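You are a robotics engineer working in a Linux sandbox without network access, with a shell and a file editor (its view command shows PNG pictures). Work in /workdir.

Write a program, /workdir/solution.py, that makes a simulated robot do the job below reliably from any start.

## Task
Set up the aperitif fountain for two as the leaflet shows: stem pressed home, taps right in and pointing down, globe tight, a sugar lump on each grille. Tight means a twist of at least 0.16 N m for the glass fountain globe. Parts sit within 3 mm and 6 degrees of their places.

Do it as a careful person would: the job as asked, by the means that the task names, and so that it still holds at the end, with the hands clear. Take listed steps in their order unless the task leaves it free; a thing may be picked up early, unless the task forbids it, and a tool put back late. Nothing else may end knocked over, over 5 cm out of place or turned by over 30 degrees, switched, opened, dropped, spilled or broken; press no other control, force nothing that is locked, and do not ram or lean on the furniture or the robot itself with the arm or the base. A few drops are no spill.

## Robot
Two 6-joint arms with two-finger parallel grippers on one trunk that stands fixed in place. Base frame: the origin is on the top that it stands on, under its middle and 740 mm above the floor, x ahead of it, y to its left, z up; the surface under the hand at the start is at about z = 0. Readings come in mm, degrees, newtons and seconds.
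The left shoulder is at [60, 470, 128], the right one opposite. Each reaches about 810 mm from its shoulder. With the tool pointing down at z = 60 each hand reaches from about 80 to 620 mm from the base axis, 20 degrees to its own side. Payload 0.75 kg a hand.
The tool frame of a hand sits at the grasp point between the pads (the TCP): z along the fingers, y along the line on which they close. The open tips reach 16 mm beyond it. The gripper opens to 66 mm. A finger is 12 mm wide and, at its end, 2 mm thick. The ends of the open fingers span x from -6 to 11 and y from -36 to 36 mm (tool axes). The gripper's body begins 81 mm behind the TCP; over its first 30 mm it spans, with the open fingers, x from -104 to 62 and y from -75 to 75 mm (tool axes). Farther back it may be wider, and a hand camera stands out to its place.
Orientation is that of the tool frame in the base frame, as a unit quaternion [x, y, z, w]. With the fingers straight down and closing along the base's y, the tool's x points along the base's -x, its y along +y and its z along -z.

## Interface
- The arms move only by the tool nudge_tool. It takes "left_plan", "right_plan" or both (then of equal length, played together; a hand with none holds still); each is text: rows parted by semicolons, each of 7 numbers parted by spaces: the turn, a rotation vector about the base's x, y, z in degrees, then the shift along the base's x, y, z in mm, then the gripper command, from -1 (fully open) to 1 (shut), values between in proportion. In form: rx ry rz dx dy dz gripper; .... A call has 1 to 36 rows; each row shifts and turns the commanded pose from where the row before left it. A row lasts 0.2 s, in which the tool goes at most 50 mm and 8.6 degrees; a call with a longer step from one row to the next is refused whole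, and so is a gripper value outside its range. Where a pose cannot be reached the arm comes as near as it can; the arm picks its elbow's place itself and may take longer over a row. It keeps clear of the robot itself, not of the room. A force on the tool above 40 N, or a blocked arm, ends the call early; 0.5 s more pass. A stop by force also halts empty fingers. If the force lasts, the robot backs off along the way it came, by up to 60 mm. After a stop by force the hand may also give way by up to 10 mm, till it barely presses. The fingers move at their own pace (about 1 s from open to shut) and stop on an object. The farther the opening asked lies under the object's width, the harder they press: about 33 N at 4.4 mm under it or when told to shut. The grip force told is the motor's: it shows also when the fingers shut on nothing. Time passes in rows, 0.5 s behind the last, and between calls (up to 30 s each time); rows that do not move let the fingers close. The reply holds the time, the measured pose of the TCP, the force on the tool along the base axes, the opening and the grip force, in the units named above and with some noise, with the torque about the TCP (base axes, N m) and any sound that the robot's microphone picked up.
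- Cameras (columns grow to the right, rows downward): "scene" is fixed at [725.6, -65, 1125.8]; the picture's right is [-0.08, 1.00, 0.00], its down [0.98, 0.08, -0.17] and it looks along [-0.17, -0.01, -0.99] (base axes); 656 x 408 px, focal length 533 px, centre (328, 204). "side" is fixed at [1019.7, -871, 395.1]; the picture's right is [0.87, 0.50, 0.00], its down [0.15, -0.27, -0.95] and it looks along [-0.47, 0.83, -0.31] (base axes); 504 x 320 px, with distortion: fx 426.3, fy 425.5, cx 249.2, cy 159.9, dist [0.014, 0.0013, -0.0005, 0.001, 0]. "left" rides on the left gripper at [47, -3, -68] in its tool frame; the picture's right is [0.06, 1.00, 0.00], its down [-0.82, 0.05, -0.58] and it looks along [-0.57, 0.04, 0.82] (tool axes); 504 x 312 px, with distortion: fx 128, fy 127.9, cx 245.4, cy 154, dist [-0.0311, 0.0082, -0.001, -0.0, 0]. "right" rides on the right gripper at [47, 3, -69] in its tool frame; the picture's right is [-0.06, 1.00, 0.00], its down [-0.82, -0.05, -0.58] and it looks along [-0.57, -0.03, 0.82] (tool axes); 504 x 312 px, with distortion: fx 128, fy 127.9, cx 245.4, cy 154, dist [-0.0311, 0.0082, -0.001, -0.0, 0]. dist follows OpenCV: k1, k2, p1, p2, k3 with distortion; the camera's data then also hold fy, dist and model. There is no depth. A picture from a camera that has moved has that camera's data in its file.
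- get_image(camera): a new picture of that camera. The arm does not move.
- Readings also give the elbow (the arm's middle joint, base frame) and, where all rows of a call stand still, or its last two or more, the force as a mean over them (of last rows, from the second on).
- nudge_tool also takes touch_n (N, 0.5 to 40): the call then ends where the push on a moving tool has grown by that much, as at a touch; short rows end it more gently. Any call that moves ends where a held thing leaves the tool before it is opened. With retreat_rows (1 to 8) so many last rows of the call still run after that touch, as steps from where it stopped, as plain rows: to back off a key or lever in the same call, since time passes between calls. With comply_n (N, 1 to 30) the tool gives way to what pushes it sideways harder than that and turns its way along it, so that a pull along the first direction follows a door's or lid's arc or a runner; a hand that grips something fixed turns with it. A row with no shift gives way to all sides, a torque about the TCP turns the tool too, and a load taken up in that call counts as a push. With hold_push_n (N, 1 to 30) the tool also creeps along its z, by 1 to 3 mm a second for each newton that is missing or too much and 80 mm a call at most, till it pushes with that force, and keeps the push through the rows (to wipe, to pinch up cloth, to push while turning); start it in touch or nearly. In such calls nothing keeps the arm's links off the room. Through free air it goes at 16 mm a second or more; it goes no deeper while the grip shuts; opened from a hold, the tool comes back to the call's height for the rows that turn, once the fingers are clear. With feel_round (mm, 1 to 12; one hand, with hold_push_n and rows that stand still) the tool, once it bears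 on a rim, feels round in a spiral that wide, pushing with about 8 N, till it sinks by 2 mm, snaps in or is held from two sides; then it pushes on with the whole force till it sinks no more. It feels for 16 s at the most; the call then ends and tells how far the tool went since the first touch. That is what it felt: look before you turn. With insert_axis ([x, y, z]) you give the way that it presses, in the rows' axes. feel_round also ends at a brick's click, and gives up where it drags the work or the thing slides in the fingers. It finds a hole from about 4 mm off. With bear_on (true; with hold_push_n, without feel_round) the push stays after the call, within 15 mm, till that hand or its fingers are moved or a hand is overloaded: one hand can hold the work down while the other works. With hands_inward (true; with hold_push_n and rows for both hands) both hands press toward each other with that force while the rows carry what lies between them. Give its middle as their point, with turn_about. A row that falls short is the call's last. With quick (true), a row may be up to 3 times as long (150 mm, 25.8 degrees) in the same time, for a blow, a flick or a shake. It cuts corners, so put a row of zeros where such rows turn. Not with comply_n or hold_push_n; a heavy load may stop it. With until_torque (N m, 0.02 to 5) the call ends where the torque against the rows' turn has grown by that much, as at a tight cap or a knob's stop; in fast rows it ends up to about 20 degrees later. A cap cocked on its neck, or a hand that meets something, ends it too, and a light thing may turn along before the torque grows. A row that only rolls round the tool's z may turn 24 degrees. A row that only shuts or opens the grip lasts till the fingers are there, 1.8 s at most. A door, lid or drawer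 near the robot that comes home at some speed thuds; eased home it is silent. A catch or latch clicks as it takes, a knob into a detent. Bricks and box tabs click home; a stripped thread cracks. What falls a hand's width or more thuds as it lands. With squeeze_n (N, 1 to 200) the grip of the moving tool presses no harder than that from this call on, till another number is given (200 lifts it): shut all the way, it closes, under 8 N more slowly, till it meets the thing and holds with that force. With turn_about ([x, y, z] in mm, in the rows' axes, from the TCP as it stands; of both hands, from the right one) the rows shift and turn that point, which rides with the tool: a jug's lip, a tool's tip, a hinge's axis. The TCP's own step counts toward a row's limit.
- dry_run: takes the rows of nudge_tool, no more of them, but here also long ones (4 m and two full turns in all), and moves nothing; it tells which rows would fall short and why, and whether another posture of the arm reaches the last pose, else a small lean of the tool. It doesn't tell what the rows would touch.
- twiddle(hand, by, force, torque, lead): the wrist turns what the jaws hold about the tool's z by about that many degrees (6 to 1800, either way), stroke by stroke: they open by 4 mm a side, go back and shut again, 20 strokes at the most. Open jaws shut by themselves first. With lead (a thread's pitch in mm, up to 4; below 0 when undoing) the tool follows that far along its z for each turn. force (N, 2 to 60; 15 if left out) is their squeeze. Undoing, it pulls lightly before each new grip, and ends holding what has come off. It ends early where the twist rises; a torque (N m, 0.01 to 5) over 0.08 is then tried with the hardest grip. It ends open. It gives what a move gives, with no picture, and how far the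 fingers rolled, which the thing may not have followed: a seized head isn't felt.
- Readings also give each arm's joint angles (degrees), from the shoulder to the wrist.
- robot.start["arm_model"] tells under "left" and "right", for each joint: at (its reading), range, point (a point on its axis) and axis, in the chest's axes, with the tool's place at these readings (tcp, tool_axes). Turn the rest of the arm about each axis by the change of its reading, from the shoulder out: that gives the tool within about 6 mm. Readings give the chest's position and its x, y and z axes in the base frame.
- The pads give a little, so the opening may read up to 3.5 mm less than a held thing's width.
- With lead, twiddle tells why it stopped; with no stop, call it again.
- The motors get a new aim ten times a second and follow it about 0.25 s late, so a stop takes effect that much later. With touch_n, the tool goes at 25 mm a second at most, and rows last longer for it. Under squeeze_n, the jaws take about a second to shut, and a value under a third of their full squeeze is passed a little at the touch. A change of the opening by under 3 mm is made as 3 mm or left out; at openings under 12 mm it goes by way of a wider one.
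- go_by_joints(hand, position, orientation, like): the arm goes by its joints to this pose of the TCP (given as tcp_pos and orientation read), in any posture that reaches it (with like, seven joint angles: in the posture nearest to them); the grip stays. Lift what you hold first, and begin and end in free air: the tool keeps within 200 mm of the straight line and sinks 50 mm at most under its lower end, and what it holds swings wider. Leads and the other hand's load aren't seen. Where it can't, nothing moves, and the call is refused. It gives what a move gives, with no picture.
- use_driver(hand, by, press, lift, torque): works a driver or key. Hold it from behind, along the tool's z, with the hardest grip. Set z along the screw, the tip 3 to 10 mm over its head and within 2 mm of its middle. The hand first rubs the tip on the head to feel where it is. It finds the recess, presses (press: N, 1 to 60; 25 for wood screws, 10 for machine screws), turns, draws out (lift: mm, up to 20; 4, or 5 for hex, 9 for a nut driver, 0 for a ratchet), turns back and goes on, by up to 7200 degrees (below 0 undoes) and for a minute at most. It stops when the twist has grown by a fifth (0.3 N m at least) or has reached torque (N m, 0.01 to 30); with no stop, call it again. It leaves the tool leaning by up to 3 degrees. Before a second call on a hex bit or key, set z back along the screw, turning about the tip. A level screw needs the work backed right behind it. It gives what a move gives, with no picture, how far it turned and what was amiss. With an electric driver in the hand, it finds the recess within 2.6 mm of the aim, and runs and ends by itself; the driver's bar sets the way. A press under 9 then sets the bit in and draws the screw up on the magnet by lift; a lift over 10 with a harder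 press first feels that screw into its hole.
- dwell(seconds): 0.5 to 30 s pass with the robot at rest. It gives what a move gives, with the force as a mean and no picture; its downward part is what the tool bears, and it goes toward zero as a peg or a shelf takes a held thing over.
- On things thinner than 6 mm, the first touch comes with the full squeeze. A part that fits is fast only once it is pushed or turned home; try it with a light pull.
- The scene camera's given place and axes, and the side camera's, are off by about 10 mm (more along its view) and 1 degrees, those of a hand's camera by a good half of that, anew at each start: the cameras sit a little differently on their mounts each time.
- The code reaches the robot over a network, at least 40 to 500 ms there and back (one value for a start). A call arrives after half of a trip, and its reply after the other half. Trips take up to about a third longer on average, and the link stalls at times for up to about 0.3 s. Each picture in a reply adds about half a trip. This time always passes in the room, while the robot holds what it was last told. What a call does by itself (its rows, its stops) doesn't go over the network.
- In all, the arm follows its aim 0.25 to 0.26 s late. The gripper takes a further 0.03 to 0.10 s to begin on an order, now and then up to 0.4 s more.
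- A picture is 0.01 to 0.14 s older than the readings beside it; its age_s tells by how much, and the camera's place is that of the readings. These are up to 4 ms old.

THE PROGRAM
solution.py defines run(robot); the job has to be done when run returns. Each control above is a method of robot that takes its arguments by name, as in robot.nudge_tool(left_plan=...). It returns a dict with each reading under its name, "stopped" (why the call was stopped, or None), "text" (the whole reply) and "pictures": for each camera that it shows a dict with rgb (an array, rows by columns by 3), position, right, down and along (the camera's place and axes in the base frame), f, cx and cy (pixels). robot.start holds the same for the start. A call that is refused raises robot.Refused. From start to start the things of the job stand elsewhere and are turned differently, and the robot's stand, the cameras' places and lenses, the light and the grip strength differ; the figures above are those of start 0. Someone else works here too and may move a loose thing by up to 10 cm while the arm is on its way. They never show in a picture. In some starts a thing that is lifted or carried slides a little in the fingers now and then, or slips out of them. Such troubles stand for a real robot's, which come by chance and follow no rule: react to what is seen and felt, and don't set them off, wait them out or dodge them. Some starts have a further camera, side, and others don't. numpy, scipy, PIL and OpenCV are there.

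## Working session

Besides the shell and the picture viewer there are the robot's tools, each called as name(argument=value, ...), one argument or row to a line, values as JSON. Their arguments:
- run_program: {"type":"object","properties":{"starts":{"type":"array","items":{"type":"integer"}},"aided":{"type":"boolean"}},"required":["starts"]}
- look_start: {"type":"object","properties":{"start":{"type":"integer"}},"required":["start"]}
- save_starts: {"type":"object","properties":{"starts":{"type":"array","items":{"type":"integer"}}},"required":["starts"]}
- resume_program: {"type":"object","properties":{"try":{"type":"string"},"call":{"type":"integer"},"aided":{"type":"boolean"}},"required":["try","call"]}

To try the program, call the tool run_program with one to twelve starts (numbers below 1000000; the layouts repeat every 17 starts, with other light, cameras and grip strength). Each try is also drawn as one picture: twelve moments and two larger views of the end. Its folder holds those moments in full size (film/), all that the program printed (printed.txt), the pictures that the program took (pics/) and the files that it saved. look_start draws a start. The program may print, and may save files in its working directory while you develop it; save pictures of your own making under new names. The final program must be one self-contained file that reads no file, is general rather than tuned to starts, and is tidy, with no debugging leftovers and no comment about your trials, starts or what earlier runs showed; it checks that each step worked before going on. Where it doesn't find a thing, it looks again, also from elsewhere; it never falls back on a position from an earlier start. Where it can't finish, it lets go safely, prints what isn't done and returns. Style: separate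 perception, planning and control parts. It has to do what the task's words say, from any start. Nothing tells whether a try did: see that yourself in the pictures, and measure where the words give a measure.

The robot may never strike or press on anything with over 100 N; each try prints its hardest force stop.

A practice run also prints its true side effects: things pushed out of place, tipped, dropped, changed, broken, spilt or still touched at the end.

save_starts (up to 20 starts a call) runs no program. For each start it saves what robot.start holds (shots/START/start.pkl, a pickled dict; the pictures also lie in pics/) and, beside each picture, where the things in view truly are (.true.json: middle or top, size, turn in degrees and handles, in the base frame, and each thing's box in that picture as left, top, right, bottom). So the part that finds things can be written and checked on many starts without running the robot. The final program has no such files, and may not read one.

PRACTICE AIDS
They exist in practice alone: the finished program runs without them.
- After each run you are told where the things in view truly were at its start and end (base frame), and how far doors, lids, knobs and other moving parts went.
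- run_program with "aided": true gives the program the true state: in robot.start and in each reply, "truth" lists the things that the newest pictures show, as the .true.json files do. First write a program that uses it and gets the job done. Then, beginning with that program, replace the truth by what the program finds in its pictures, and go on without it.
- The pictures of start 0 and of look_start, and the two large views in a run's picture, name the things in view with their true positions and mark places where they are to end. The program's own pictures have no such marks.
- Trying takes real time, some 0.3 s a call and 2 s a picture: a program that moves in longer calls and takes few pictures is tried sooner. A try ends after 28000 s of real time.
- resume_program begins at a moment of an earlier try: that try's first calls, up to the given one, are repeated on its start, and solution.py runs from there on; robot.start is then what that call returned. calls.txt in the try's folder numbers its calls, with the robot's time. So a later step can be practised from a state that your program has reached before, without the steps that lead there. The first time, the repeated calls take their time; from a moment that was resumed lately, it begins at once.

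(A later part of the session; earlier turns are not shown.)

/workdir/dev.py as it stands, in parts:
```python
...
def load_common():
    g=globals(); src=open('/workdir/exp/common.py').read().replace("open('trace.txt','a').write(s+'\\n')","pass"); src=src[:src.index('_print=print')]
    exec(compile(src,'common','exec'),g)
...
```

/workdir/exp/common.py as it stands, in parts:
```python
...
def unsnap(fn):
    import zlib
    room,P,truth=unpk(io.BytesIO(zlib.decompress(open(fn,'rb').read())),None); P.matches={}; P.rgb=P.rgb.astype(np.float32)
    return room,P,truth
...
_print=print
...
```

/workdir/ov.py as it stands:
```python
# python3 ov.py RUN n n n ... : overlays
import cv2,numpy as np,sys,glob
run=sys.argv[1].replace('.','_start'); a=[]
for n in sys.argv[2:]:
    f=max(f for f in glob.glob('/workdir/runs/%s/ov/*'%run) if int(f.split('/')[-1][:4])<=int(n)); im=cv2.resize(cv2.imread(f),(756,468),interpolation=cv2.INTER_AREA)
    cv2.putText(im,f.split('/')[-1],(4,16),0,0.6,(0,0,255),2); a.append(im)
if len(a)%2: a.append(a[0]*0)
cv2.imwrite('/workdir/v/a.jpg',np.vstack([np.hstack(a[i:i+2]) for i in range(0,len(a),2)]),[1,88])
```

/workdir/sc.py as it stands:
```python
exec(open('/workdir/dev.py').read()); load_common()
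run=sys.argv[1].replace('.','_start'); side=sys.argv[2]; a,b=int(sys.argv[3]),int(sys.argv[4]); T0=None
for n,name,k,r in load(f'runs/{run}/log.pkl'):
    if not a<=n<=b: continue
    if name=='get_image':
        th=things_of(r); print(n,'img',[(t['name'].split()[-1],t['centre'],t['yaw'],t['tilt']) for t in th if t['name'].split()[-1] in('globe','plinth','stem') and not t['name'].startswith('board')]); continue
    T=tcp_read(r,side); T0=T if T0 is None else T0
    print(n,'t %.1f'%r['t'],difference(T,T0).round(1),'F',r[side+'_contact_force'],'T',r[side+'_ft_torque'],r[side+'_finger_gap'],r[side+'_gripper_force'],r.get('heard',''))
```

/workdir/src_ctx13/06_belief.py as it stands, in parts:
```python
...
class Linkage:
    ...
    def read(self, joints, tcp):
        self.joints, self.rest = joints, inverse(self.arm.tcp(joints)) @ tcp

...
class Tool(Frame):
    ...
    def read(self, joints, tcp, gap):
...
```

```bash
cd /workdir && grep -n "look 94[0-9]\|look 95[0-9]\|look 96[0-9]\|travel 9[456]\|!!!!\|CONFIRM 9" runs/034_start8/trace.txt | cut -c1-260; cat zz.py; cat rl.py; cat src/09_space.py | sed -n 85,135p
```

```text
898:  look 941 right board:0.54 board:0.73 plinth:0.45 grille:0.62 grille:0.59 stem:0.44 globe:0.44 tap:0.44 tap:0.43 glass:0.55 lump:0.56 lump:0.68 key:0.25 key:0.41 (1.0s)
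901:    travel 943 r q [  0. -20. 101.   0.  90.   0.] miss 
902:    travel 944 l q [ 13.  28. 102.  92.  74.  -6.] miss 
903:  look 945 left board:0.56 plinth:0.60 grille:0.42 grille:0.54 stem:0.62 globe:0.61 tap:0.58 tap:0.67 glass:0.52 glass:0.40 lump:0.67 lump:0.78 key:0.62 key:0.53 (1.0s)
904:    travel 946 l q [  0. -20. 100.  -0.  90.   1.] miss 
905:    travel 947 r q [34. 33. 77. 73. 52. 24.] miss 
906:  look 948 right board:0.59 board:0.69 plinth:0.50 grille:0.74 grille:0.48 stem:0.47 globe:0.49 tap:0.47 tap:0.50 glass:0.53 glass:0.29 lump:0.79 lump:0.67 key:0.37 key:0.49 (1.2s)
907:  look 949 left board:0.68 board:0.49 plinth:0.57 stem:0.62 globe:0.41 tap:0.36 glass:0.45 glass:0.33 (1.0s)
908:  look 950 right board:0.59 board:0.64 plinth:0.49 grille:0.76 grille:0.48 stem:0.45 globe:0.51 tap:0.46 tap:0.49 glass:0.54 glass:0.30 lump:0.79 lump:0.64 key:0.35 key:0.63 (1.0s)
909:    travel 951 l q [ 68.  19.  79. -48.  68.  82.] miss 
910:  look 952 left board:0.79 board:0.59 plinth:0.76 grille:0.72 grille:0.44 stem:0.65 globe:0.63 tap:0.66 glass:0.43 lump:0.81 key:0.36 key:0.39 (0.9s)
911:    travel 953 r q [ 37.  28.  96. 102.  53.  25.] miss 
912:  look 954 right board:0.52 board:0.67 plinth:0.45 grille:0.65 grille:0.46 stem:0.42 globe:0.47 tap:0.38 tap:0.40 glass:0.56 glass:0.31 lump:0.71 key:0.41 key:0.32 (1.0s)
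913:CONFIRM 954 key False [ 0.2  0.  -0.2  0.5 -0.2 -5.4] [399.0, 43.0, 176.0] 20.00 2 plinth [462.0, 76.0, 19.0] 28.00
916:    travel 955 l q [  0. -20. 100.  -0.  90.   0.] miss 
917:    travel 956 r q [  34.   47.   72.  103.   85. -122.] miss [ 2.5 -0.9  1.2  0.2  0.3 -0.8]
918:  look 957 right grille:0.06 stem:0.49 globe:0.65 tap:0.42 tap:0.39 lump:0.63 key:0.41 key:0.32 (1.0s)
919:!!!! Trouble: the key is not where it was.
921:    travel 960 r q [  0. -20. 100.  -0.  90.   0.] miss 
922:  look 961 scene board:0.70 board:0.72 plinth:0.64 grille:0.44 grille:0.39 stem:0.34 globe:0.62 tap:0.74 tap:0.28 glass:0.05 glass:0.05 key:0.37 key:0.34 (1.0s)
924:  look 962 left board:0.68 board:0.47 plinth:0.57 stem:0.63 globe:0.35 tap:0.36 glass:0.43 glass:0.35 (1.0s)
925:  look 963 right board:0.75 board:0.53 plinth:0.50 stem:0.50 glass:0.57 glass:0.27 (1.0s)
926:    travel 964 l q [ 68.  19.  78. -47.  68.  81.] miss 
927:  look 965 left board:0.79 board:0.68 plinth:0.75 grille:0.72 grille:0.52 stem:0.64 globe:0.61 tap:0.64 glass:0.38 lump:0.81 key:0.31 key:0.51 (1.0s)
928:    travel 966 r q [ 37.  27.  97. 102.  53.  26.] miss 
929:  look 967 right board:0.45 board:0.71 plinth:0.42 grille:0.46 stem:0.34 globe:0.32 tap:0.46 tap:0.22 glass:0.38 glass:0.31 lump:0.70 key:0.36 key:0.34 (0.9s)
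930:CONFIRM 967 key False [ 0.   0.   0.6  0.6  0.4 -7.1] [399.0, 43.0, 176.0] 20.00 2 plinth [462.0, 76.0, 19.0] 28.00
931:    travel 968 l q [  0. -20. 100.   0.  90.   1.] miss 
932:    travel 969 r q [  35.   46.   74.  104.   84. -124.] miss [ 1.2 -1.   1.1  0.5  0.1 -0.7]
934:!!!! Trouble: the key is not where it was.
945:CONFIRM 980 key False [ 0.   0.2  0.5  0.5 -0.1 -7. ] [399.0, 43.0, 176.0] 20.00 2 plinth [462.0, 76.0, 19.0] 28.00
949:!!!! Trouble: the key is not where it was.
# python3 zz.py KIND half run:n ... : zoom on the body of that kind nearest to the view axis, after the look
exec(open('/workdir/dev.py').read()); load_common()
tiles=[]; kind=BY_WORD.get(sys.argv[1],PLINTH); H=float(sys.argv[2])
for a in sys.argv[3:]:
    run,n=a.split(':'); run=run if '_' in run else run.replace('.','_start'); room,P,T=snap(run,int(n)); room.see(P); P.pose=room.cameras[P.camera].pose()
    g=next((x for x in room.of_kind(kind) if x.parent in room.tools.values()),None) or min(room.of_kind(kind),key=lambda b:norm(b.middle()-place(P.pose))*(1+angle_between(b.middle()-place(P.pose),P.pose[:3,2])/60))
    uv=P.project(g.middle()); half=P.focal[0]*H/norm(g.middle()-place(P.pose))
    marks=[(Edges(P,b.shape,b.pose(),room.blockers(P.camera,b)).pixels,(0,0,255) if b is g else (0,200,0)) for b in room.bodies if b.known and b.kind is not LEAFLET]
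    marks+=[(Edges(P,sh,po).pixels,(255,255,0)) for t in room.tools.values() for sh,po in t.fingers()]
    if os.environ.get('ONE'): tiles.append(zoom(P,uv,half,int(os.environ['ONE']),marks,label='%s %s %s'%(a,P.camera,g.match and round(g.match,2)))); continue
    if os.environ.get('GREEN'):
        Q=copy.copy(P); Q.rgb=np.clip(P.greenery.image*1.6+50,0,255); tiles+=[zoom(P,uv,half,340,label='%s %s %s'%(a,P.camera,g.match and round(g.match,2))),zoom(Q,uv,half,340,marks[:0]+[m for m in marks if m[1][2]==255 and m[1][0]==0])]; continue
    tiles+=[zoom(P,uv,half,340,label='%s %s %s'%(a,P.camera,g.match and round(g.match,2))),zoom(P,uv,half,340,marks)]
sheet(tiles,min(len(tiles),1400//tiles[0].shape[0]))
# python3 rl.py RUN kind first last : believed vs true offset from the nearest seat, look by look
exec(open('/workdir/dev.py').read()); load_common()
run=sys.argv[1].replace('.','_start'); kind=BY_WORD[sys.argv[2]]; a,b=int(sys.argv[3]),int(sys.argv[4]); PT=None
def cen(T,w,p):
    c=[t for t in T if 'size' in t and not t['name'].startswith('board') and t['name'].endswith(w)]
    return min(c,key=lambda t:norm(t['centre']-p)) if c else None
for f in snaps(run):
    n=int(f.split('/')[-1][:4])
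    if not a<=n<=b: continue
    room,P,T=unsnap(f); pl=room.of_kind(PLINTH)[0]
    part=next((x for x in room.of_kind(kind) if x.parent in room.tools.values()),None) or min(room.of_kind(kind),key=lambda x:norm(x.middle()-place(P.pose)))
    def rl(x): return apply(inverse(pl.pose()),x.middle())
    r0=rl(part); room.see(P); r1=rl(part)
    PT=cen(T,'plinth',pl.middle()) or PT; t=cen(T,sys.argv[2],part.middle()); s=''
    if PT and t and norm(t['centre']-part.middle())<30:
        F=shift(np.array(PT['centre'])*[1,1,0])@turn(Z,PT['yaw']); s='true %s err %s'%(apply(inverse(F),np.array(t['centre'])).round(1),(r1-apply(inverse(F),np.array(t['centre']))).round(1))
    print(n,P.camera[0],'held' if part.parent in room.tools.values() else '',r0.round(1),'->',r1.round(1),s,' '.join('%s:%.2f'%(nm(x.kind)[:3],x.match) for x in room.bodies if x.match and x.kind not in BOARDS and norm(x.middle()-pl.middle())<200))
                between = ends[0] + random.uniform(0, 1, (60, 1)) * (ends[1] - ends[0])
                vias = between + spread * random.normal([0, -14, 0, 0, 0, 0], [12, 12, 16, 18, 16, 18], (60, 6))
                vias = self.postures(self.arm.tcp(vias))
                vias = vias[self.slack(vias, gap, True) > comfort]
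                if not len(vias):
                    continue
                cost = norm((vias[:, None] - ends) * [2, 2, 1.5, 1, 1, 0.7])
                leaving, arriving = (np.flatnonzero(self._passable(end[None], vias, gap, wanted)) for end in ends)
                pairs = sorted(itertools.product(leaving, arriving),
                               key=lambda p: cost[p[0], 0] + cost[p[1], 1] + 1.5 * norm(vias[p[0]] - vias[p[1]]))
                for a, b in pairs[:12]:
                    if a == b or self._passable(vias[[a]], vias[[b]], gap, wanted)[0]:
                        return [vias[a], vias[b], goal]
        return None

    def views(self, point, reach, keep_off):
        """Postures in which the hand's camera sees a point from that far, and the directions it looks in."""
        tilts = [(0, 0)] + list(itertools.product((18, 34, 50, 66, 80), range(0, 360, 30)))
        turns = np.array([turn(Z, bearing) @ turn(Y, 180 - tilt) @ turn(Z, roll)
                          for tilt, bearing in tilts for roll in range(0, 360, 30)])
        aim = unit([-0.22, 0, 1])
        joints = self.postures(shift(point) @ turns @ shift(-EYE - reach * aim))
        good = self.slack(joints, Tool.OPEN, True) > keep_off
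        return joints[good], turns[good, :3, :3] @ aim


def plan_view(room, side, point, reach, earlier=(), keep_off=12, but=None):
    """The best posture to see a point from, and its line of sight, which differs from earlier ones."""
    space = Space(room, side)
    blockers = [(shape, inverse(at)) for shape, at in room.blockers(side, but)]
    around_it = point + 14 * np.vstack([np.eye(3), -np.eye(3), np.zeros((2, 3))])
    best = (np.inf, None, None)
    for more in range(0, 150, 30):
        if more / 25 > best[0]:
            break
        joints, sights = space.views(point, reach + more, keep_off)
        costs = space.strain(joints) + norm(joints - space.joints) / 200 + more / 25
        costs += angle_between(sights, -Z) / (45 if len(earlier) else 25)
        if but is not None and but.shape.glassy:
            costs += 2 * (angle_between(sights, -Z) > 58)
        for line in earlier:
            costs += 6 * np.square(sights @ unit(line)) ** 2
        for i in np.argsort(costs)[:30]:
            if costs[i] < best[0]:
                eye, near = point - sights[i] * (reach + more), around_it - sights[i] * 24
                hidden = np.any([shape.hides(apply(at, eye), apply(at, near)) for shape, at in blockers], 0)
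                best = min(best, (costs[i] + 6 * hidden.mean(), joints[i], sights[i]), key=lambda view: view[0])
    return best[1:]
```

```bash
cd /workdir && cat > ky.py <<'E'
# true key yaw relative to plinth over snapshots: python3 ky.py 034.14 A B
exec(open('/workdir/dev.py').read()); load_common()
import sys,glob
r,s=sys.argv[1].split('.'); A,B=int(sys.argv[2]),int(sys.argv[3]); last=None
for f in sorted(glob.glob(f'runs/{r}_start{s}/st/*.z')):
    n=int(os.path.basename(f)[:4])
    if not A<=n<=B: continue
    room,P,T=unsnap(f)
    ks=[(t['centre'],t['yaw'],t['tilt']) for t in T if t['name'].endswith(sys.argv[4] if len(sys.argv)>4 else 'key')]
    if ks!=last: _print(n,P.camera,ks)
    last=ks
E
OMP_NUM_THREADS=1 python3 ky.py 034.14 550 905
```

```text
Traceback (most recent call last):
  File "/workdir/ky.py", line 10, in <module>
    if ks!=last: _print(n,P.camera,ks)
                 ^^^^^^
NameError: name '_print' is not defined. Did you mean: 'print'?
```

```bash
cd /workdir && sed -i 's/_print/print/' ky.py && OMP_NUM_THREADS=1 python3 ky.py 034.14 500 905; OMP_NUM_THREADS=1 python3 ky.py 034.8 615 670
```

```text
509 right [([490.0, -47.0, 175.0], -106.0, 2), ([524.0, 385.0, 23.0], -52.0, 0)]
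514 left [([490.0, -47.0, 176.0], -106.0, 2), ([524.0, 385.0, 23.0], -52.0, 0)]
527 left [([490.0, -47.0, 176.0], -106.0, 2), ([525.0, 384.0, 68.0], -52.0, 0)]
529 left [([490.0, -47.0, 176.0], -106.0, 2), ([524.0, 88.0, 212.0], -104.0, 1)]
532 left [([490.0, -47.0, 176.0], -106.0, 2), ([526.0, 90.0, 201.0], -104.0, 2)]
535 left [([490.0, -47.0, 176.0], -106.0, 2), ([527.0, 89.0, 198.0], -103.0, 2)]
553 left [([490.0, -47.0, 176.0], -106.0, 2), ([529.0, 89.0, 175.0], -104.0, 3)]
558 left [([490.0, -47.0, 176.0], -106.0, 2), ([529.0, 89.0, 176.0], -103.0, 2)]
615 left [([490.0, -47.0, 176.0], -109.0, 2), ([528.0, 89.0, 176.0], -93.0, 2)]
615 right [([517.0, -273.0, 23.0], 63.0, 0), ([524.0, 110.0, 176.0], 28.0, 2)]
622 right [([518.0, -269.0, 67.0], 65.0, 2), ([524.0, 110.0, 176.0], 28.0, 2)]
624 right [([406.0, 48.0, 209.0], 23.0, 3), ([524.0, 110.0, 176.0], 28.0, 2)]
627 right [([406.0, 48.0, 199.0], 24.0, 3), ([524.0, 110.0, 176.0], 28.0, 2)]
631 right [([402.0, 44.0, 196.0], 21.0, 4), ([524.0, 110.0, 176.0], 28.0, 2)]
655 right [([399.0, 43.0, 175.0], 20.0, 2), ([524.0, 110.0, 176.0], 28.0, 2)]
660 left [([399.0, 43.0, 176.0], 20.0, 2), ([524.0, 110.0, 176.0], 28.0, 2)]
```

```bash
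cd /workdir && cat src/05_picture.py
```

```text
# ======================================================================================
# Perception
# ======================================================================================

SIDES = ("left", "right")
OTHER = dict(zip(SIDES, SIDES[::-1]))


def read_tcp(reply, side):
    pose = shift(reply[side + "_tcp_pos"])
    pose[:3, :3] = Rotation.from_quat(reply[side + "_orientation"]).as_matrix()
    return pose


def camera_pose(data):
    return frame(data["position"], data["along"], data["right"])


def sample(image, pixels):
    """An image's values at pixels of any shape."""
    flat = pixels.reshape(-1, 2).astype(np.float32)
    grid = np.resize(flat, (len(flat) // 512 + 1, 512, 2))
    values = cv2.remap(image, grid, None, cv2.INTER_LINEAR, borderMode=cv2.BORDER_REPLICATE)
    return values.reshape(-1, *image.shape[2:])[:len(flat)].reshape(pixels.shape[:-1] + image.shape[2:])


def blurred(image, size):
    return cv2.GaussianBlur(image.astype(np.float32), (0, 0), size)


def ramp(values, zero, one):
    return np.clip((values - zero) / (one - zero), 0, 1)


def disc(radius):
    return cv2.getStructuringElement(cv2.MORPH_ELLIPSE, (2 * int(radius) + 1,) * 2)


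class Layer:
    """An image of three channels in which edges are sought."""

    ORIENTATIONS = 8

    def __init__(self, image):
        self.image, self._responses = image, {}

    def edges_across(self, pixels, normals, shades, reach, count=4):
        """The strongest edges across each pixel: their offsets along its normal, and their strengths.

        Where shade is 1 only edges count that get darker along the normal, where -1 brighter.
        """
        steps = np.arange(-reach - 1, reach + 1.01, 0.5)
        sideways = np.stack([-normals[:, 1], normals[:, 0]], 1)
        line = pixels[:, None] + steps[:, None] * normals[:, None]
        before, middle, after = (sample(self.image, line + s * sideways[:, None]) for s in (-1, 0, 1))
        profile = (before + middle + after) / 3
        change = profile[:, 2:] - profile[:, :-2]
        slope = np.where(change.sum(2) * shades[:, None] > 0, 0, norm(change))
        askew = norm(after - before)[:, 1:-1] / 2
        left, peak, right = slope[:, :-2], slope[:, 1:-1], slope[:, 2:]
        strength = np.where((peak >= left) & (peak > right), peak - 1.2 * askew[:, 1:-1], 0)
        offsets = steps[2:-2] + 0.25 * (right - left) / np.maximum(2 * peak - left - right, 1e-3)
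        best = np.argsort(-strength, 1)[:, :count]
        return np.take_along_axis(offsets, best, 1), np.maximum(np.take_along_axis(strength, best, 1), 0)

    def response(self, spread):
        """For each orientation and pixel, how sure it is that such an edge lies within spread of it."""
        if spread not in self._responses:
            if spread == 0:
                dx, dy = (cv2.Sobel(self.image, cv2.CV_32F, *order, scale=0.125) for order in ((1, 0), (0, 1)))
                xx, xy, yy = (cv2.transform(product, np.ones((1, 3))) for product in (dx * dx, 2 * dx * dy, dy * dy))
                spokes = turn(Z, np.arange(self.ORIENTATIONS) * 180 / self.ORIENTATIONS)[:, :2, 0].astype(np.float32)
                slopes = np.sqrt(np.abs([xx * c * c + xy * c * s + yy * s * s for c, s in spokes]))
                clear = np.maximum(slopes - 1.5 * np.roll(slopes, self.ORIENTATIONS // 2, 0) - 1.5, 0)
                maps = clear / (clear + 6)
            else:
                maps = np.stack([blurred(cv2.dilate(m, disc(spread)), 0.6 * spread) for m in self.response(0)])
            maps[:, [0, -1]] = maps[:, :, [0, -1]] = maps.mean()
            self._responses[spread] = maps
        return self._responses[spread]

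    def respond(self, pixels, normals, spread):
        """The response at pixels to edges with those normals."""
        bins = np.round(heading(normals) / 180 * self.ORIENTATIONS).astype(int) % self.ORIENTATIONS
        u, v = (np.clip(pixels[..., i] + 0.5, 0, self.image.shape[1 - i] - 1).astype(int) for i in (0, 1))
        return self.response(spread)[bins, v, u]


class Picture:
    """One picture with its lens and its colours."""

    def __init__(self, camera, data):
        self.camera = camera
        self.rgb = np.asarray(data["rgb"], np.float32)
        self.size = np.array(self.rgb.shape[1::-1])
        self.focal = np.array([data["f"], data.get("fy", data["f"])])
        self.centre = np.array([data["cx"], data["cy"]]) - 0.5
        self.lens = np.asarray(data.get("dist", np.zeros(5)), float)
        self.pose = camera_pose(data)
        self.matches = {}   # for each thing that was sought in it, the share of its edges that were found

    def shows(self, body):
        return self.matches.get(body, 0) > body.kind.least_match

    def pixels(self, points):
        """Where points given in the camera's axes appear; far outside for those behind it."""
        depth = np.maximum(points[..., 2], 1e-3)
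        x, y = np.clip(points[..., 0] / depth, -4, 4), np.clip(points[..., 1] / depth, -4, 4)
        k1, k2, p1, p2, _ = self.lens
        r2 = x * x + y * y
        bent = 1 + r2 * (k1 + k2 * r2)
        u = x * bent + 2 * p1 * x * y + p2 * (r2 + 2 * x * x)
        v = y * bent + 2 * p2 * x * y + p1 * (r2 + 2 * y * y)
        return np.stack([u, v], -1) * self.focal + self.centre

    def project(self, points):
        return self.pixels(apply(inverse(self.pose), points))

    def rays(self, pixels):
        """The directions, in outer axes, in which pixels look."""
        pixels = np.asarray(pixels, float)
        flat = (pixels - self.centre) / self.focal
        ones = np.ones(flat.shape[:-1] + (1,))
        for _ in range(6):
            flat = flat + 0.9 * (pixels - self.pixels(np.concatenate([flat, ones], -1))) / self.focal
        return unit(np.concatenate([flat, ones], -1)) @ self.pose[:3, :3].T

    def on_plane(self, pixels, z):
        rays = self.rays(pixels)
        return place(self.pose) + rays * ((z - self.pose[2, 3]) / np.minimum(rays[..., 2:], -1e-3))

    def inside(self, pixels, margin=3):
        return np.all((pixels > margin) & (pixels < self.size - 1 - margin), -1)

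    def tints(self):
        """Each pixel as a mix of the wood and the board near it: warmth (wood 1, board -1), greenness, brightness."""
        rgb = blurred(self.rgb, 0.7) + 1
        small = rgb[::4, ::4]
        redness = (small[..., 0] - small[..., 2]) / small.sum(2)
        grounds = []
        for chosen, usual in ((redness > 0.13, (170, 125, 83)), (redness < -0.09, (72, 102, 126))):
            colour = np.median(np.vstack([small[chosen & (small.max(2) > 70)], [usual] * 15]), 0)
            alike = (angle_between(small, colour) < 4.5) & (np.abs(np.log(norm(small) / norm(colour))) < 0.6)
            weights = cv2.erode(alike.astype(np.uint8), disc(1))[..., None]
            local = (blurred(small * weights, 6) + 0.02 * colour) / (blurred(weights, 6)[..., None] + 0.02)
            grounds.append(cv2.resize(local.astype(np.float32), self.size))
        wood, blue = grounds
        normal = unit(np.cross(blue, wood))
        warm, cold, green = ((rgb * axis).sum(2) for axis in (np.cross(normal, blue), np.cross(wood, normal), normal))
        total = np.maximum(warm + cold, 1)
        maps = (warm - cold) / total, green / np.maximum(rgb.sum(2), 220), total / norm(np.cross(blue, wood))
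        return [m.astype(np.float32) for m in maps]

    def standout(self):
        """How surely each pixel shows something other than table or board, from 0 to 1."""
        warmth, green, _ = self.tints
        return blurred(np.maximum(ramp(np.abs(warmth), 0.8, 0.4), ramp(green, 0.006, 0.018)), 1)

    def hues(self):
        """How surely each pixel has each of the colours of the things, from 0 to 1."""
        warmth, green, brightness = self.tints
        pale = cv2.morphologyEx(ramp(np.abs(warmth), 0.8, 0.5) * ramp(brightness, 0.5, 0.7), cv2.MORPH_OPEN, np.ones((3, 3)))
        brass, tinted = ramp(green, 0.015, 0.03), ramp(green, 0.003, 0.008)
        dark = ramp(brightness, 0.8, 0.6) * ramp(np.abs(warmth), 0.9, 0.7)
        return {"blue": ramp(warmth, -0.3, -0.7), "pale": pale * ramp(green, 0.014, 0.006),
                "brass": np.maximum(brass, 0.6 * np.maximum(pale, tinted)), "green": np.maximum(tinted, 0.7 * pale),
                "dark": np.maximum(dark, 0.8 * brass)}

    def covered(self, things, margin):
        """Which pixels some shapes at their poses cover."""
        mask = np.zeros(self.rgb.shape[:2], np.uint8)
        for shape, pose in things:
            for corners in shape.corners:
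                points = apply(inverse(self.pose) @ pose, corners)
                if points[:, 2].min() > 5:
                    cv2.fillConvexPoly(mask, cv2.convexHull(self.pixels(points).round().astype(np.int32)), 1)
        return cv2.dilate(mask, disc(margin)) > 0

    def colours(self):
        return Layer(blurred(self.rgb, 0.6))

    def greenery(self):
        """The faint green of glass, which shows its outline before any background."""
        return Layer(cv2.merge([3900 * blurred(np.clip(self.tints[1], -0.02, 0.05), 1)] * 3))


class Edges:
    """The edges that a body should show in a picture, and those found near them."""

    FAINT = 6.0     # the contrast of an edge that is half trusted

    def __init__(self, picture, shape, pose, blockers=(), spacing=2.0):
        eye = place(picture.pose)
        self.picture = picture
        self.layer, self.noise = (picture.greenery, 0.75) if shape.glassy else (picture.colours, 0.45)
        local, tangents, outward = shape.outline(apply(inverse(pose), eye))
        points, tangents, outward = apply(pose, local), tangents @ pose[:3, :3].T, outward @ pose[:3, :3].T
        tangents *= np.where((np.cross(points - eye, tangents) * outward).sum(1) < 0, -1, 1)[:, None]
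        pixels = picture.project(points)
        runs = (picture.project(points + 0.1 * tangents) - pixels) / 0.1
        lengths = norm(runs) * shape.step
        keep = picture.inside(pixels) & (np.cumsum(np.minimum(lengths / spacing, 1)) % 1 < lengths / spacing)
        if shape.glassy:    # its tint tells only before the table, and from above the foot's edge is lost in what is under it
            keep &= angle_between(points - eye, -Z) < 76
            keep &= (local[:, 2] > 10) | (angle_between(eye - place(pose), pose[:3, 2]) > 25)
        for other, at in blockers:
            middle = apply(at, other.middle) - eye
            rays = points - eye
            nearest = rays * np.clip(rays @ middle / (rays * rays).sum(1), 0, 1)[:, None]
            test = keep & (norm(nearest - middle) < other.radius)
            keep[test] = ~other.hides(apply(inverse(at), eye), apply(inverse(at), points[test]), slack=0.1)
        self.local, self.pixels, self.contours = local[keep], pixels[keep], outward[keep].any(1)
        self.normals = unit(runs[keep] @ [[0, 1], [-1, 0]])
        self.shades = shape.shade * self.contours
        self.count = keep.sum()

    def search(self, reach):
        self.offsets, self.strengths = self.layer.edges_across(self.pixels, self.normals, self.shades, reach)
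        return self

    def across(self, points):
        return ((self.picture.project(points) - self.pixels) * self.normals).sum(-1)

    def rows(self, pose):
        """How far each edge moves across itself, in pixels, with the body's motion."""
        points = apply(pose, self.local)
        probes = self.across(points + 0.05 * np.eye(4, 3)[:, None])
        pull = (probes[:3] - probes[3]).T / 0.05
        return np.hstack([pull, np.cross(points, pull)])

    def measure(self, pose, width):
        """Residuals in pixels, their weights, and their change with the body's motion."""
        misses = self.offsets - self.across(apply(pose, self.local))[:, None]
        trust = self.strengths ** 2 / (self.strengths ** 2 + self.FAINT ** 2)
        merit = trust * np.sqrt(self.strengths) * np.exp(-0.5 * (misses / width) ** 2)
        rows, best = np.arange(self.count), merit.argmax(1)
        residuals = misses[rows, best]
        weights = trust[rows, best] / (1 + (residuals / width) ** 2) ** 2 * np.where(self.contours, 1, 0.6)
        return residuals, weights, self.rows(pose)

    def information(self, pose, width, most=40, swelling=0.3):
        """What the edges tell about the body's motion, as information matrix and pull.

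        Edges next to each other share their errors, so no more than some of them count; and the
        whole contour may look swollen or shrunk by blur.
        """
        residuals, weights, rows = self.measure(pose, width)
        weights = weights * min(1, most / max(weights.sum(), 1e-6)) / self.noise ** 2
        rows = np.column_stack([rows, self.contours])
        information, pull = rows.T @ (rows * weights[:, None]), rows.T @ (weights * residuals)
        share = information[:-1, -1] / (information[-1, -1] + swelling ** -2)
        return information[:-1, :-1] - np.outer(share, information[-1, :-1]), pull[:-1] - share * pull[-1]

    def match(self, pose):
        """The share of the edges that are found where the pose puts them."""
        return self.measure(pose, 1.2)[1].sum() / np.where(self.contours, 1, 0.6).sum()
```

```bash
cd /workdir && grep -n "" runs/034_start14/trace.txt | sed -n '/lifted 584/,/stroke 649/p' | cut -c1-250; python3 sc.py 034.14 right 604 616
```

```text
694:lifted 584 globe [ 0.4 -0.   1.3 -0.5 -0.2  0. ] 0.76 [413.0, -226.0, 102.0] -42.00 0 est [ 404.93 -225.71  102.34] 121.90 0.37
695:    travel 585 r q [  54.   24.   67.  -45.   26. -127.] miss [ 0.  -0.3 -2.5 -0.3  0.3  0.1]
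696:  look 586 right board:0.75 board:0.65 plinth:0.74 grille:0.50 grille:0.36 stem:0.29 globe:0.79 tap:0.24 tap:0.41 key:0.34 key:0.36 (1.3s)
697:    glide 587 r miss [-0.1  0.8  1.2  0.3  0.   0.3] push 0.00 F [ 1.5  1.1 -1.2] T [-0.05  0.04 -0.12] gap 53.80 sur [ 0.15  0.48  0.31 -0.59  0.1   0.44]
698:    travel 588 l q [  59.   16.  109. -132.   35.  -14.] miss 
699:  look 589 right board:0.70 board:0.66 plinth:0.71 grille:0.40 grille:0.47 stem:0.28 globe:0.75 tap:0.22 tap:0.44 key:0.34 key:0.32 (1.0s)
700:  look 590 left board:0.71 board:0.86 plinth:0.64 grille:0.77 grille:0.62 stem:0.59 globe:0.60 tap:0.64 tap:0.59 glass:0.38 lump:0.70 lump:0.84 key:0.40 key:0.46 (1.5s)
701:  measured 590 [508.0, 24.0, 249.0] 49.00 0 est [503.57  20.03 249.18] -105.63 0.34
702:    settle 593 r 0.6 [-0.1  0.4  0.3 -0.   0.2  0.2]
703:  look 594 right board:0.75 board:0.63 plinth:0.67 grille:0.48 grille:0.46 stem:0.30 globe:0.77 tap:0.26 tap:0.44 key:0.33 key:0.31 (1.0s)
704:  look 595 left board:0.72 board:0.88 plinth:0.65 grille:0.77 grille:0.63 stem:0.60 globe:0.63 tap:0.64 tap:0.58 glass:0.37 lump:0.71 lump:0.80 key:0.41 key:0.46 (1.5s)
705:  measured 595 [509.0, 22.0, 245.0] 49.00 0 est [504.35  18.61 245.27] -105.79 0.13
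706:    settle 597 r 0.4 [ 0.1  0.5 -0.5 -0.1  0.1  0.2]
707:    glide 598 r miss [ 0.6 -0.5  0.2  0.3 -0.3 -0.2] push 0.00 F [ 2.5  5.8 -2.6] T [-0.14  0.03 -0.11] gap 53.80 sur [ 0.18 -1.17  0.22  0.7  -0.   -0.77]
708:    glide 599 r miss [-0.4  0.4  0.4  0.2  0.   0.2] push 0.00 F [-1.  -0.9 -1.6] T [-0.03  0.01 -0.03] gap 53.80 sur [ 0.17  1.21  0.07  0.05  0.39 -0.19]
709:    glide 600 r miss [ 0.5  0.3 -0.1 -0.3 -0.1  0.1] push 0.00 F [ 0.1  0.2 -1.6] T [0.08 0.03 0.07] gap 53.80 sur [ 0.15  1.03  0.5  -0.17  0.18  0.43]
710:    glide 601 r miss [ 0.6 -0.1  0.6  0.3 -0.3 -0.2] push 0.00 F [ 0.9  4.1 -1.6] T [-0.17  0.26 -0.11] gap 53.80 sur [ 0.04 -1.21  0.39  0.52 -0.14 -0.53]
711:  pressed 601 left 0.10 push 0.00 
712:    glide 602 r miss [-0.8 -0.1  1.8  0.1 -0.4  0.1] push 0.00 F [-2.3 -1.3  0.1] T [-0.27  0.17 -0.16] gap 53.80 sur [-0.21  1.34 -0.21  1.    0.02 -0.74]
713:    glide 603 r miss [-0.6 -0.1  2.9 -0.1 -0.2  0.2] push 0.00 F [-5.5 -5.8 -4.3] T [ 0.09 -0.12  0.13] gap 53.80 sur [-0.07  1.42 -0.36 -0.16  0.2   0.37]
714:    glide 604 r miss [-0.5 -0.   2.9  0.1 -0.4  0.1] push 1.50 F [-4.4 -2.5  1.9] T [-0.22  0.22 -0.11] gap 53.80 sur [-0.08  1.36  0.38  0.11 -0.06  0.17]
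715:  pressed 604 left 10.25 push 1.50 
716:home 604 [-0.85  1.15  5.25  0.37  0.19  0.09] False
717:  look 606 right board:0.75 board:0.60 plinth:0.68 grille:0.46 grille:0.33 stem:0.25 globe:0.77 tap:0.32 tap:0.55 lump:0.63 key:0.30 key:0.35 (1.3s)
718:  look 607 left board:0.69 board:0.87 plinth:0.64 grille:0.84 grille:0.63 stem:0.63 globe:0.63 tap:0.69 tap:0.62 glass:0.34 glass:0.33 lump:0.77 lump:0.82 key:0.40 key:0.46 (1.8s)
719:  measured 607 [509.0, 22.0, 234.0] 48.00 0 est [504.65  18.4  234.48] -106.05 0.28
720:inside 607 [-0.3   0.32  5.83  0.1   0.03 -0.07]
721:stroke 611 [0.07 0.17 0.14] gap 53.80 h 5.13 [509.0, 22.0, 234.0] 48.00 [508.0, 21.0, 19.0] -105.00
722:    jaws 613 (62.8,) gap 62.90 grip 0.10
723:    glide 614 r miss [14.4 -9.6 -4.7 -1.8 -1.3 -1.1] push 0.00 F [14.7  7.  -2.7] T [-0.03 -1.24  0.28] gap 62.90 sur [ 1.57 -1.65 -0.47  1.85  0.61  0.1 ]
724:  look 615 left board:0.73 board:0.90 plinth:0.57 grille:0.83 grille:0.61 stem:0.55 globe:0.56 tap:0.59 tap:0.63 glass:0.42 glass:0.30 lump:0.75 lump:0.78 key:0.42 key:0.42 (1.0s)
725:  look 616 right board:0.50 board:0.67 plinth:0.70 grille:0.46 grille:0.46 stem:0.41 globe:0.76 tap:0.47 tap:0.49 key:0.33 key:0.27 (1.7s)
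726:CONFIRM 616 globe False [ 0.3  0.9  7.4 -1.9  2.2 -0.7] [511.0, 19.0, 236.0] 34.00 3 plinth [508.0, 21.0, 19.0] -105.00
727:== checkpoint 616 next
728:    travel 617 r q [ -0. -20.  99.  -0.  90.   0.] miss 
729:    travel 619 l q [ 62.  27.  59. -56.  60.  62.] miss [-0.6  0.3 -0.9  0.2 -0.   0.1]
730:    travel 620 r q [ 25.  29.  68.  68.  63. -25.] miss 
731:  look 621 right board:0.72 plinth:0.75 grille:0.42 grille:0.56 stem:0.45 globe:0.49 tap:0.62 glass:0.15 lump:0.57 key:0.42 key:0.24 (1.0s)
732:  look 622 left board:0.89 stem:0.72 globe:0.50 tap:0.69 tap:0.32 key:0.35 key:0.40 (1.2s)
733:    glide 623 l miss [ 1.1  1.   0.   0.1  0.1 -0.1] push 0.00 F [-0.6 -0.8 -0.8] T [0.08 0.02 0.13] gap 65.80 sur [ 0.    0.5  -0.21 -0.11 -0.05  0.22]
734:    settle 624 l 1.2 [ 0.7  1.   0.1  0.2 -0.  -0.2]
735:stroke 633 [0.1  0.07 0.05 0.02 0.   0.06 0.04 0.06] gap 65.80 h 5.02 [509.0, 21.0, 234.0] 35.00 [508.0, 21.0, 19.0] -105.00
736:    jaws 634 (66.0,) gap 65.80 grip 0.10
737:  look 635 right board:0.70 plinth:0.77 grille:0.44 grille:0.59 stem:0.45 globe:0.41 tap:0.59 glass:0.26 glass:0.26 lump:0.67 key:0.39 key:0.12 (1.0s)
738:  look 637 left board:0.84 stem:0.64 globe:0.47 tap:0.67 key:0.56 key:0.38 (1.0s)
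739:    glide 638 l miss [ 0.2 -0.7 -2.2  0.1 -0.2 -0.3] push 0.00 F [ 1.7 -2.9  0.9] T [-0.12 -0.04 -0.05] gap 66.00 sur [ 0.12 -0.46 -0.29  0.43  0.41 -0.5 ]
740:    settle 639 l 1.4 [-0.8 -0.9 -0.7 -0.4  0.1 -0.2]
741:    jaws 640 (0, 13.0) gap 54.10 grip 10.70
742:stroke 649 [0.12 0.16 0.1  0.07 0.07 0.12 0.11 0.08] gap 54.10 h 4.90 [509.0, 21.0, 234.0] 36.00 [508.0, 21.0, 19.0] -105.00
604 t 1168.3 [0. 0. 0. 0. 0. 0.] F [-4.4, -2.5, 1.9] T [-0.22, 0.22, -0.11] 53.8 32.8 
605 t 1169.4 [-0.2  0.   0.2 -0.1  0.  -0.1] F [-2.7, -1.2, -6.1] T [-0.21, 0.15, 0.06] 53.8 32.7 
606 img [('plinth', [508.0, 21.0, 19.0], -105.0, 0), ('stem', [508.0, 21.0, 104.0], 75.0, 0), ('globe', [509.0, 22.0, 234.0], 48.0, 0)]
607 img [('plinth', [508.0, 21.0, 19.0], -105.0, 0), ('stem', [508.0, 21.0, 104.0], 75.0, 0), ('globe', [509.0, 22.0, 234.0], 48.0, 0)]
608 t 1172.6 [-0.2  1.4 -1.7 -0.1  0.2 -8.9] F [-2.8, -5.3, -1.3] T [0.07, 0.12, 0.07] 53.8 32.4 
609 t 1174.6 [  0.2   2.1  -2.7  -0.3   0.4 -17.8] F [-3.8, -6.2, -3.1] T [-0.04, 0.21, 0.17] 53.8 32.9 
610 t 1176.8 [  1.1   3.   -3.   -0.3   0.6 -26.7] F [-1.5, -5.6, -4.0] T [0.11, 0.02, 0.14] 53.8 33.0 
611 t 1177.8 [  1.1   3.2  -3.   -0.3   0.2 -26.9] F [2.6, 6.6, 1.7] T [-0.02, 0.27, -0.06] 53.8 33.2 
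612 t 1178.8 [  1.2   3.2  -3.1  -0.2  -0.1 -26.8] F [1.4, 5.2, 1.7] T [-0.05, 0.07, -0.02] 53.8 32.9 
613 t 1179.8 [  1.5   3.1  -3.9  -0.1  -0.2 -27. ] F [1.9, 5.7, 2.2] T [-0.04, 0.06, -0.05] 62.9 0.1 
614 t 1182.6 [-19.9  -9.6   2.8  -1.6  -1.8 -28.1] F [14.7, 7.0, -2.7] T [-0.03, -1.24, 0.28] 62.9 1.0 
615 img [('plinth', [508.0, 21.0, 19.0], -105.0, 0), ('stem', [508.0, 21.0, 104.0], 75.0, 0), ('globe', [511.0, 19.0, 236.0], 34.0, 3)]
616 img [('plinth', [508.0, 21.0, 19.0], -105.0, 0), ('stem', [508.0, 21.0, 104.0], 75.0, 0), ('globe', [511.0, 19.0, 236.0], 34.0, 3)]
```

```bash
cd /workdir && export OMP_NUM_THREADS=1; python3 ky.py 034.14 590 640 globe;  python3 ky.py 034.14 590 640 plinth; python3 ky.py 034.14 590 640 stem; python3 ky.py 034.14 590 640 tap; python3 ov.py 034.14 601 602 615 616
```

```text
590 left [([508.0, 24.0, 249.0], 49.0, 0), ([519.0, -304.0, 15.0], 84.0, 0)]
594 right [([509.0, 22.0, 245.0], 49.0, 0), ([519.0, -304.0, 15.0], 84.0, 0)]
606 right [([509.0, 22.0, 234.0], 48.0, 0), ([519.0, -304.0, 15.0], 84.0, 0)]
615 left [([511.0, 19.0, 236.0], 34.0, 3), ([519.0, -304.0, 15.0], 84.0, 0)]
621 right [([509.0, 21.0, 234.0], 35.0, 0), ([519.0, -304.0, 15.0], 84.0, 0)]
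635 right [([509.0, 22.0, 234.0], 34.0, 0), ([519.0, -304.0, 15.0], 84.0, 0)]
637 left [([509.0, 21.0, 234.0], 36.0, 0), ([519.0, -304.0, 15.0], 84.0, 0)]
590 left [([508.0, 21.0, 19.0], -105.0, 0)]
590 left [([508.0, 21.0, 104.0], 75.0, 0), ([486.0, 329.0, 15.0], 87.0, 0)]
590 left [([497.0, -20.0, 159.0], -105.0, 2), ([520.0, 61.0, 159.0], 73.0, 2)]
```

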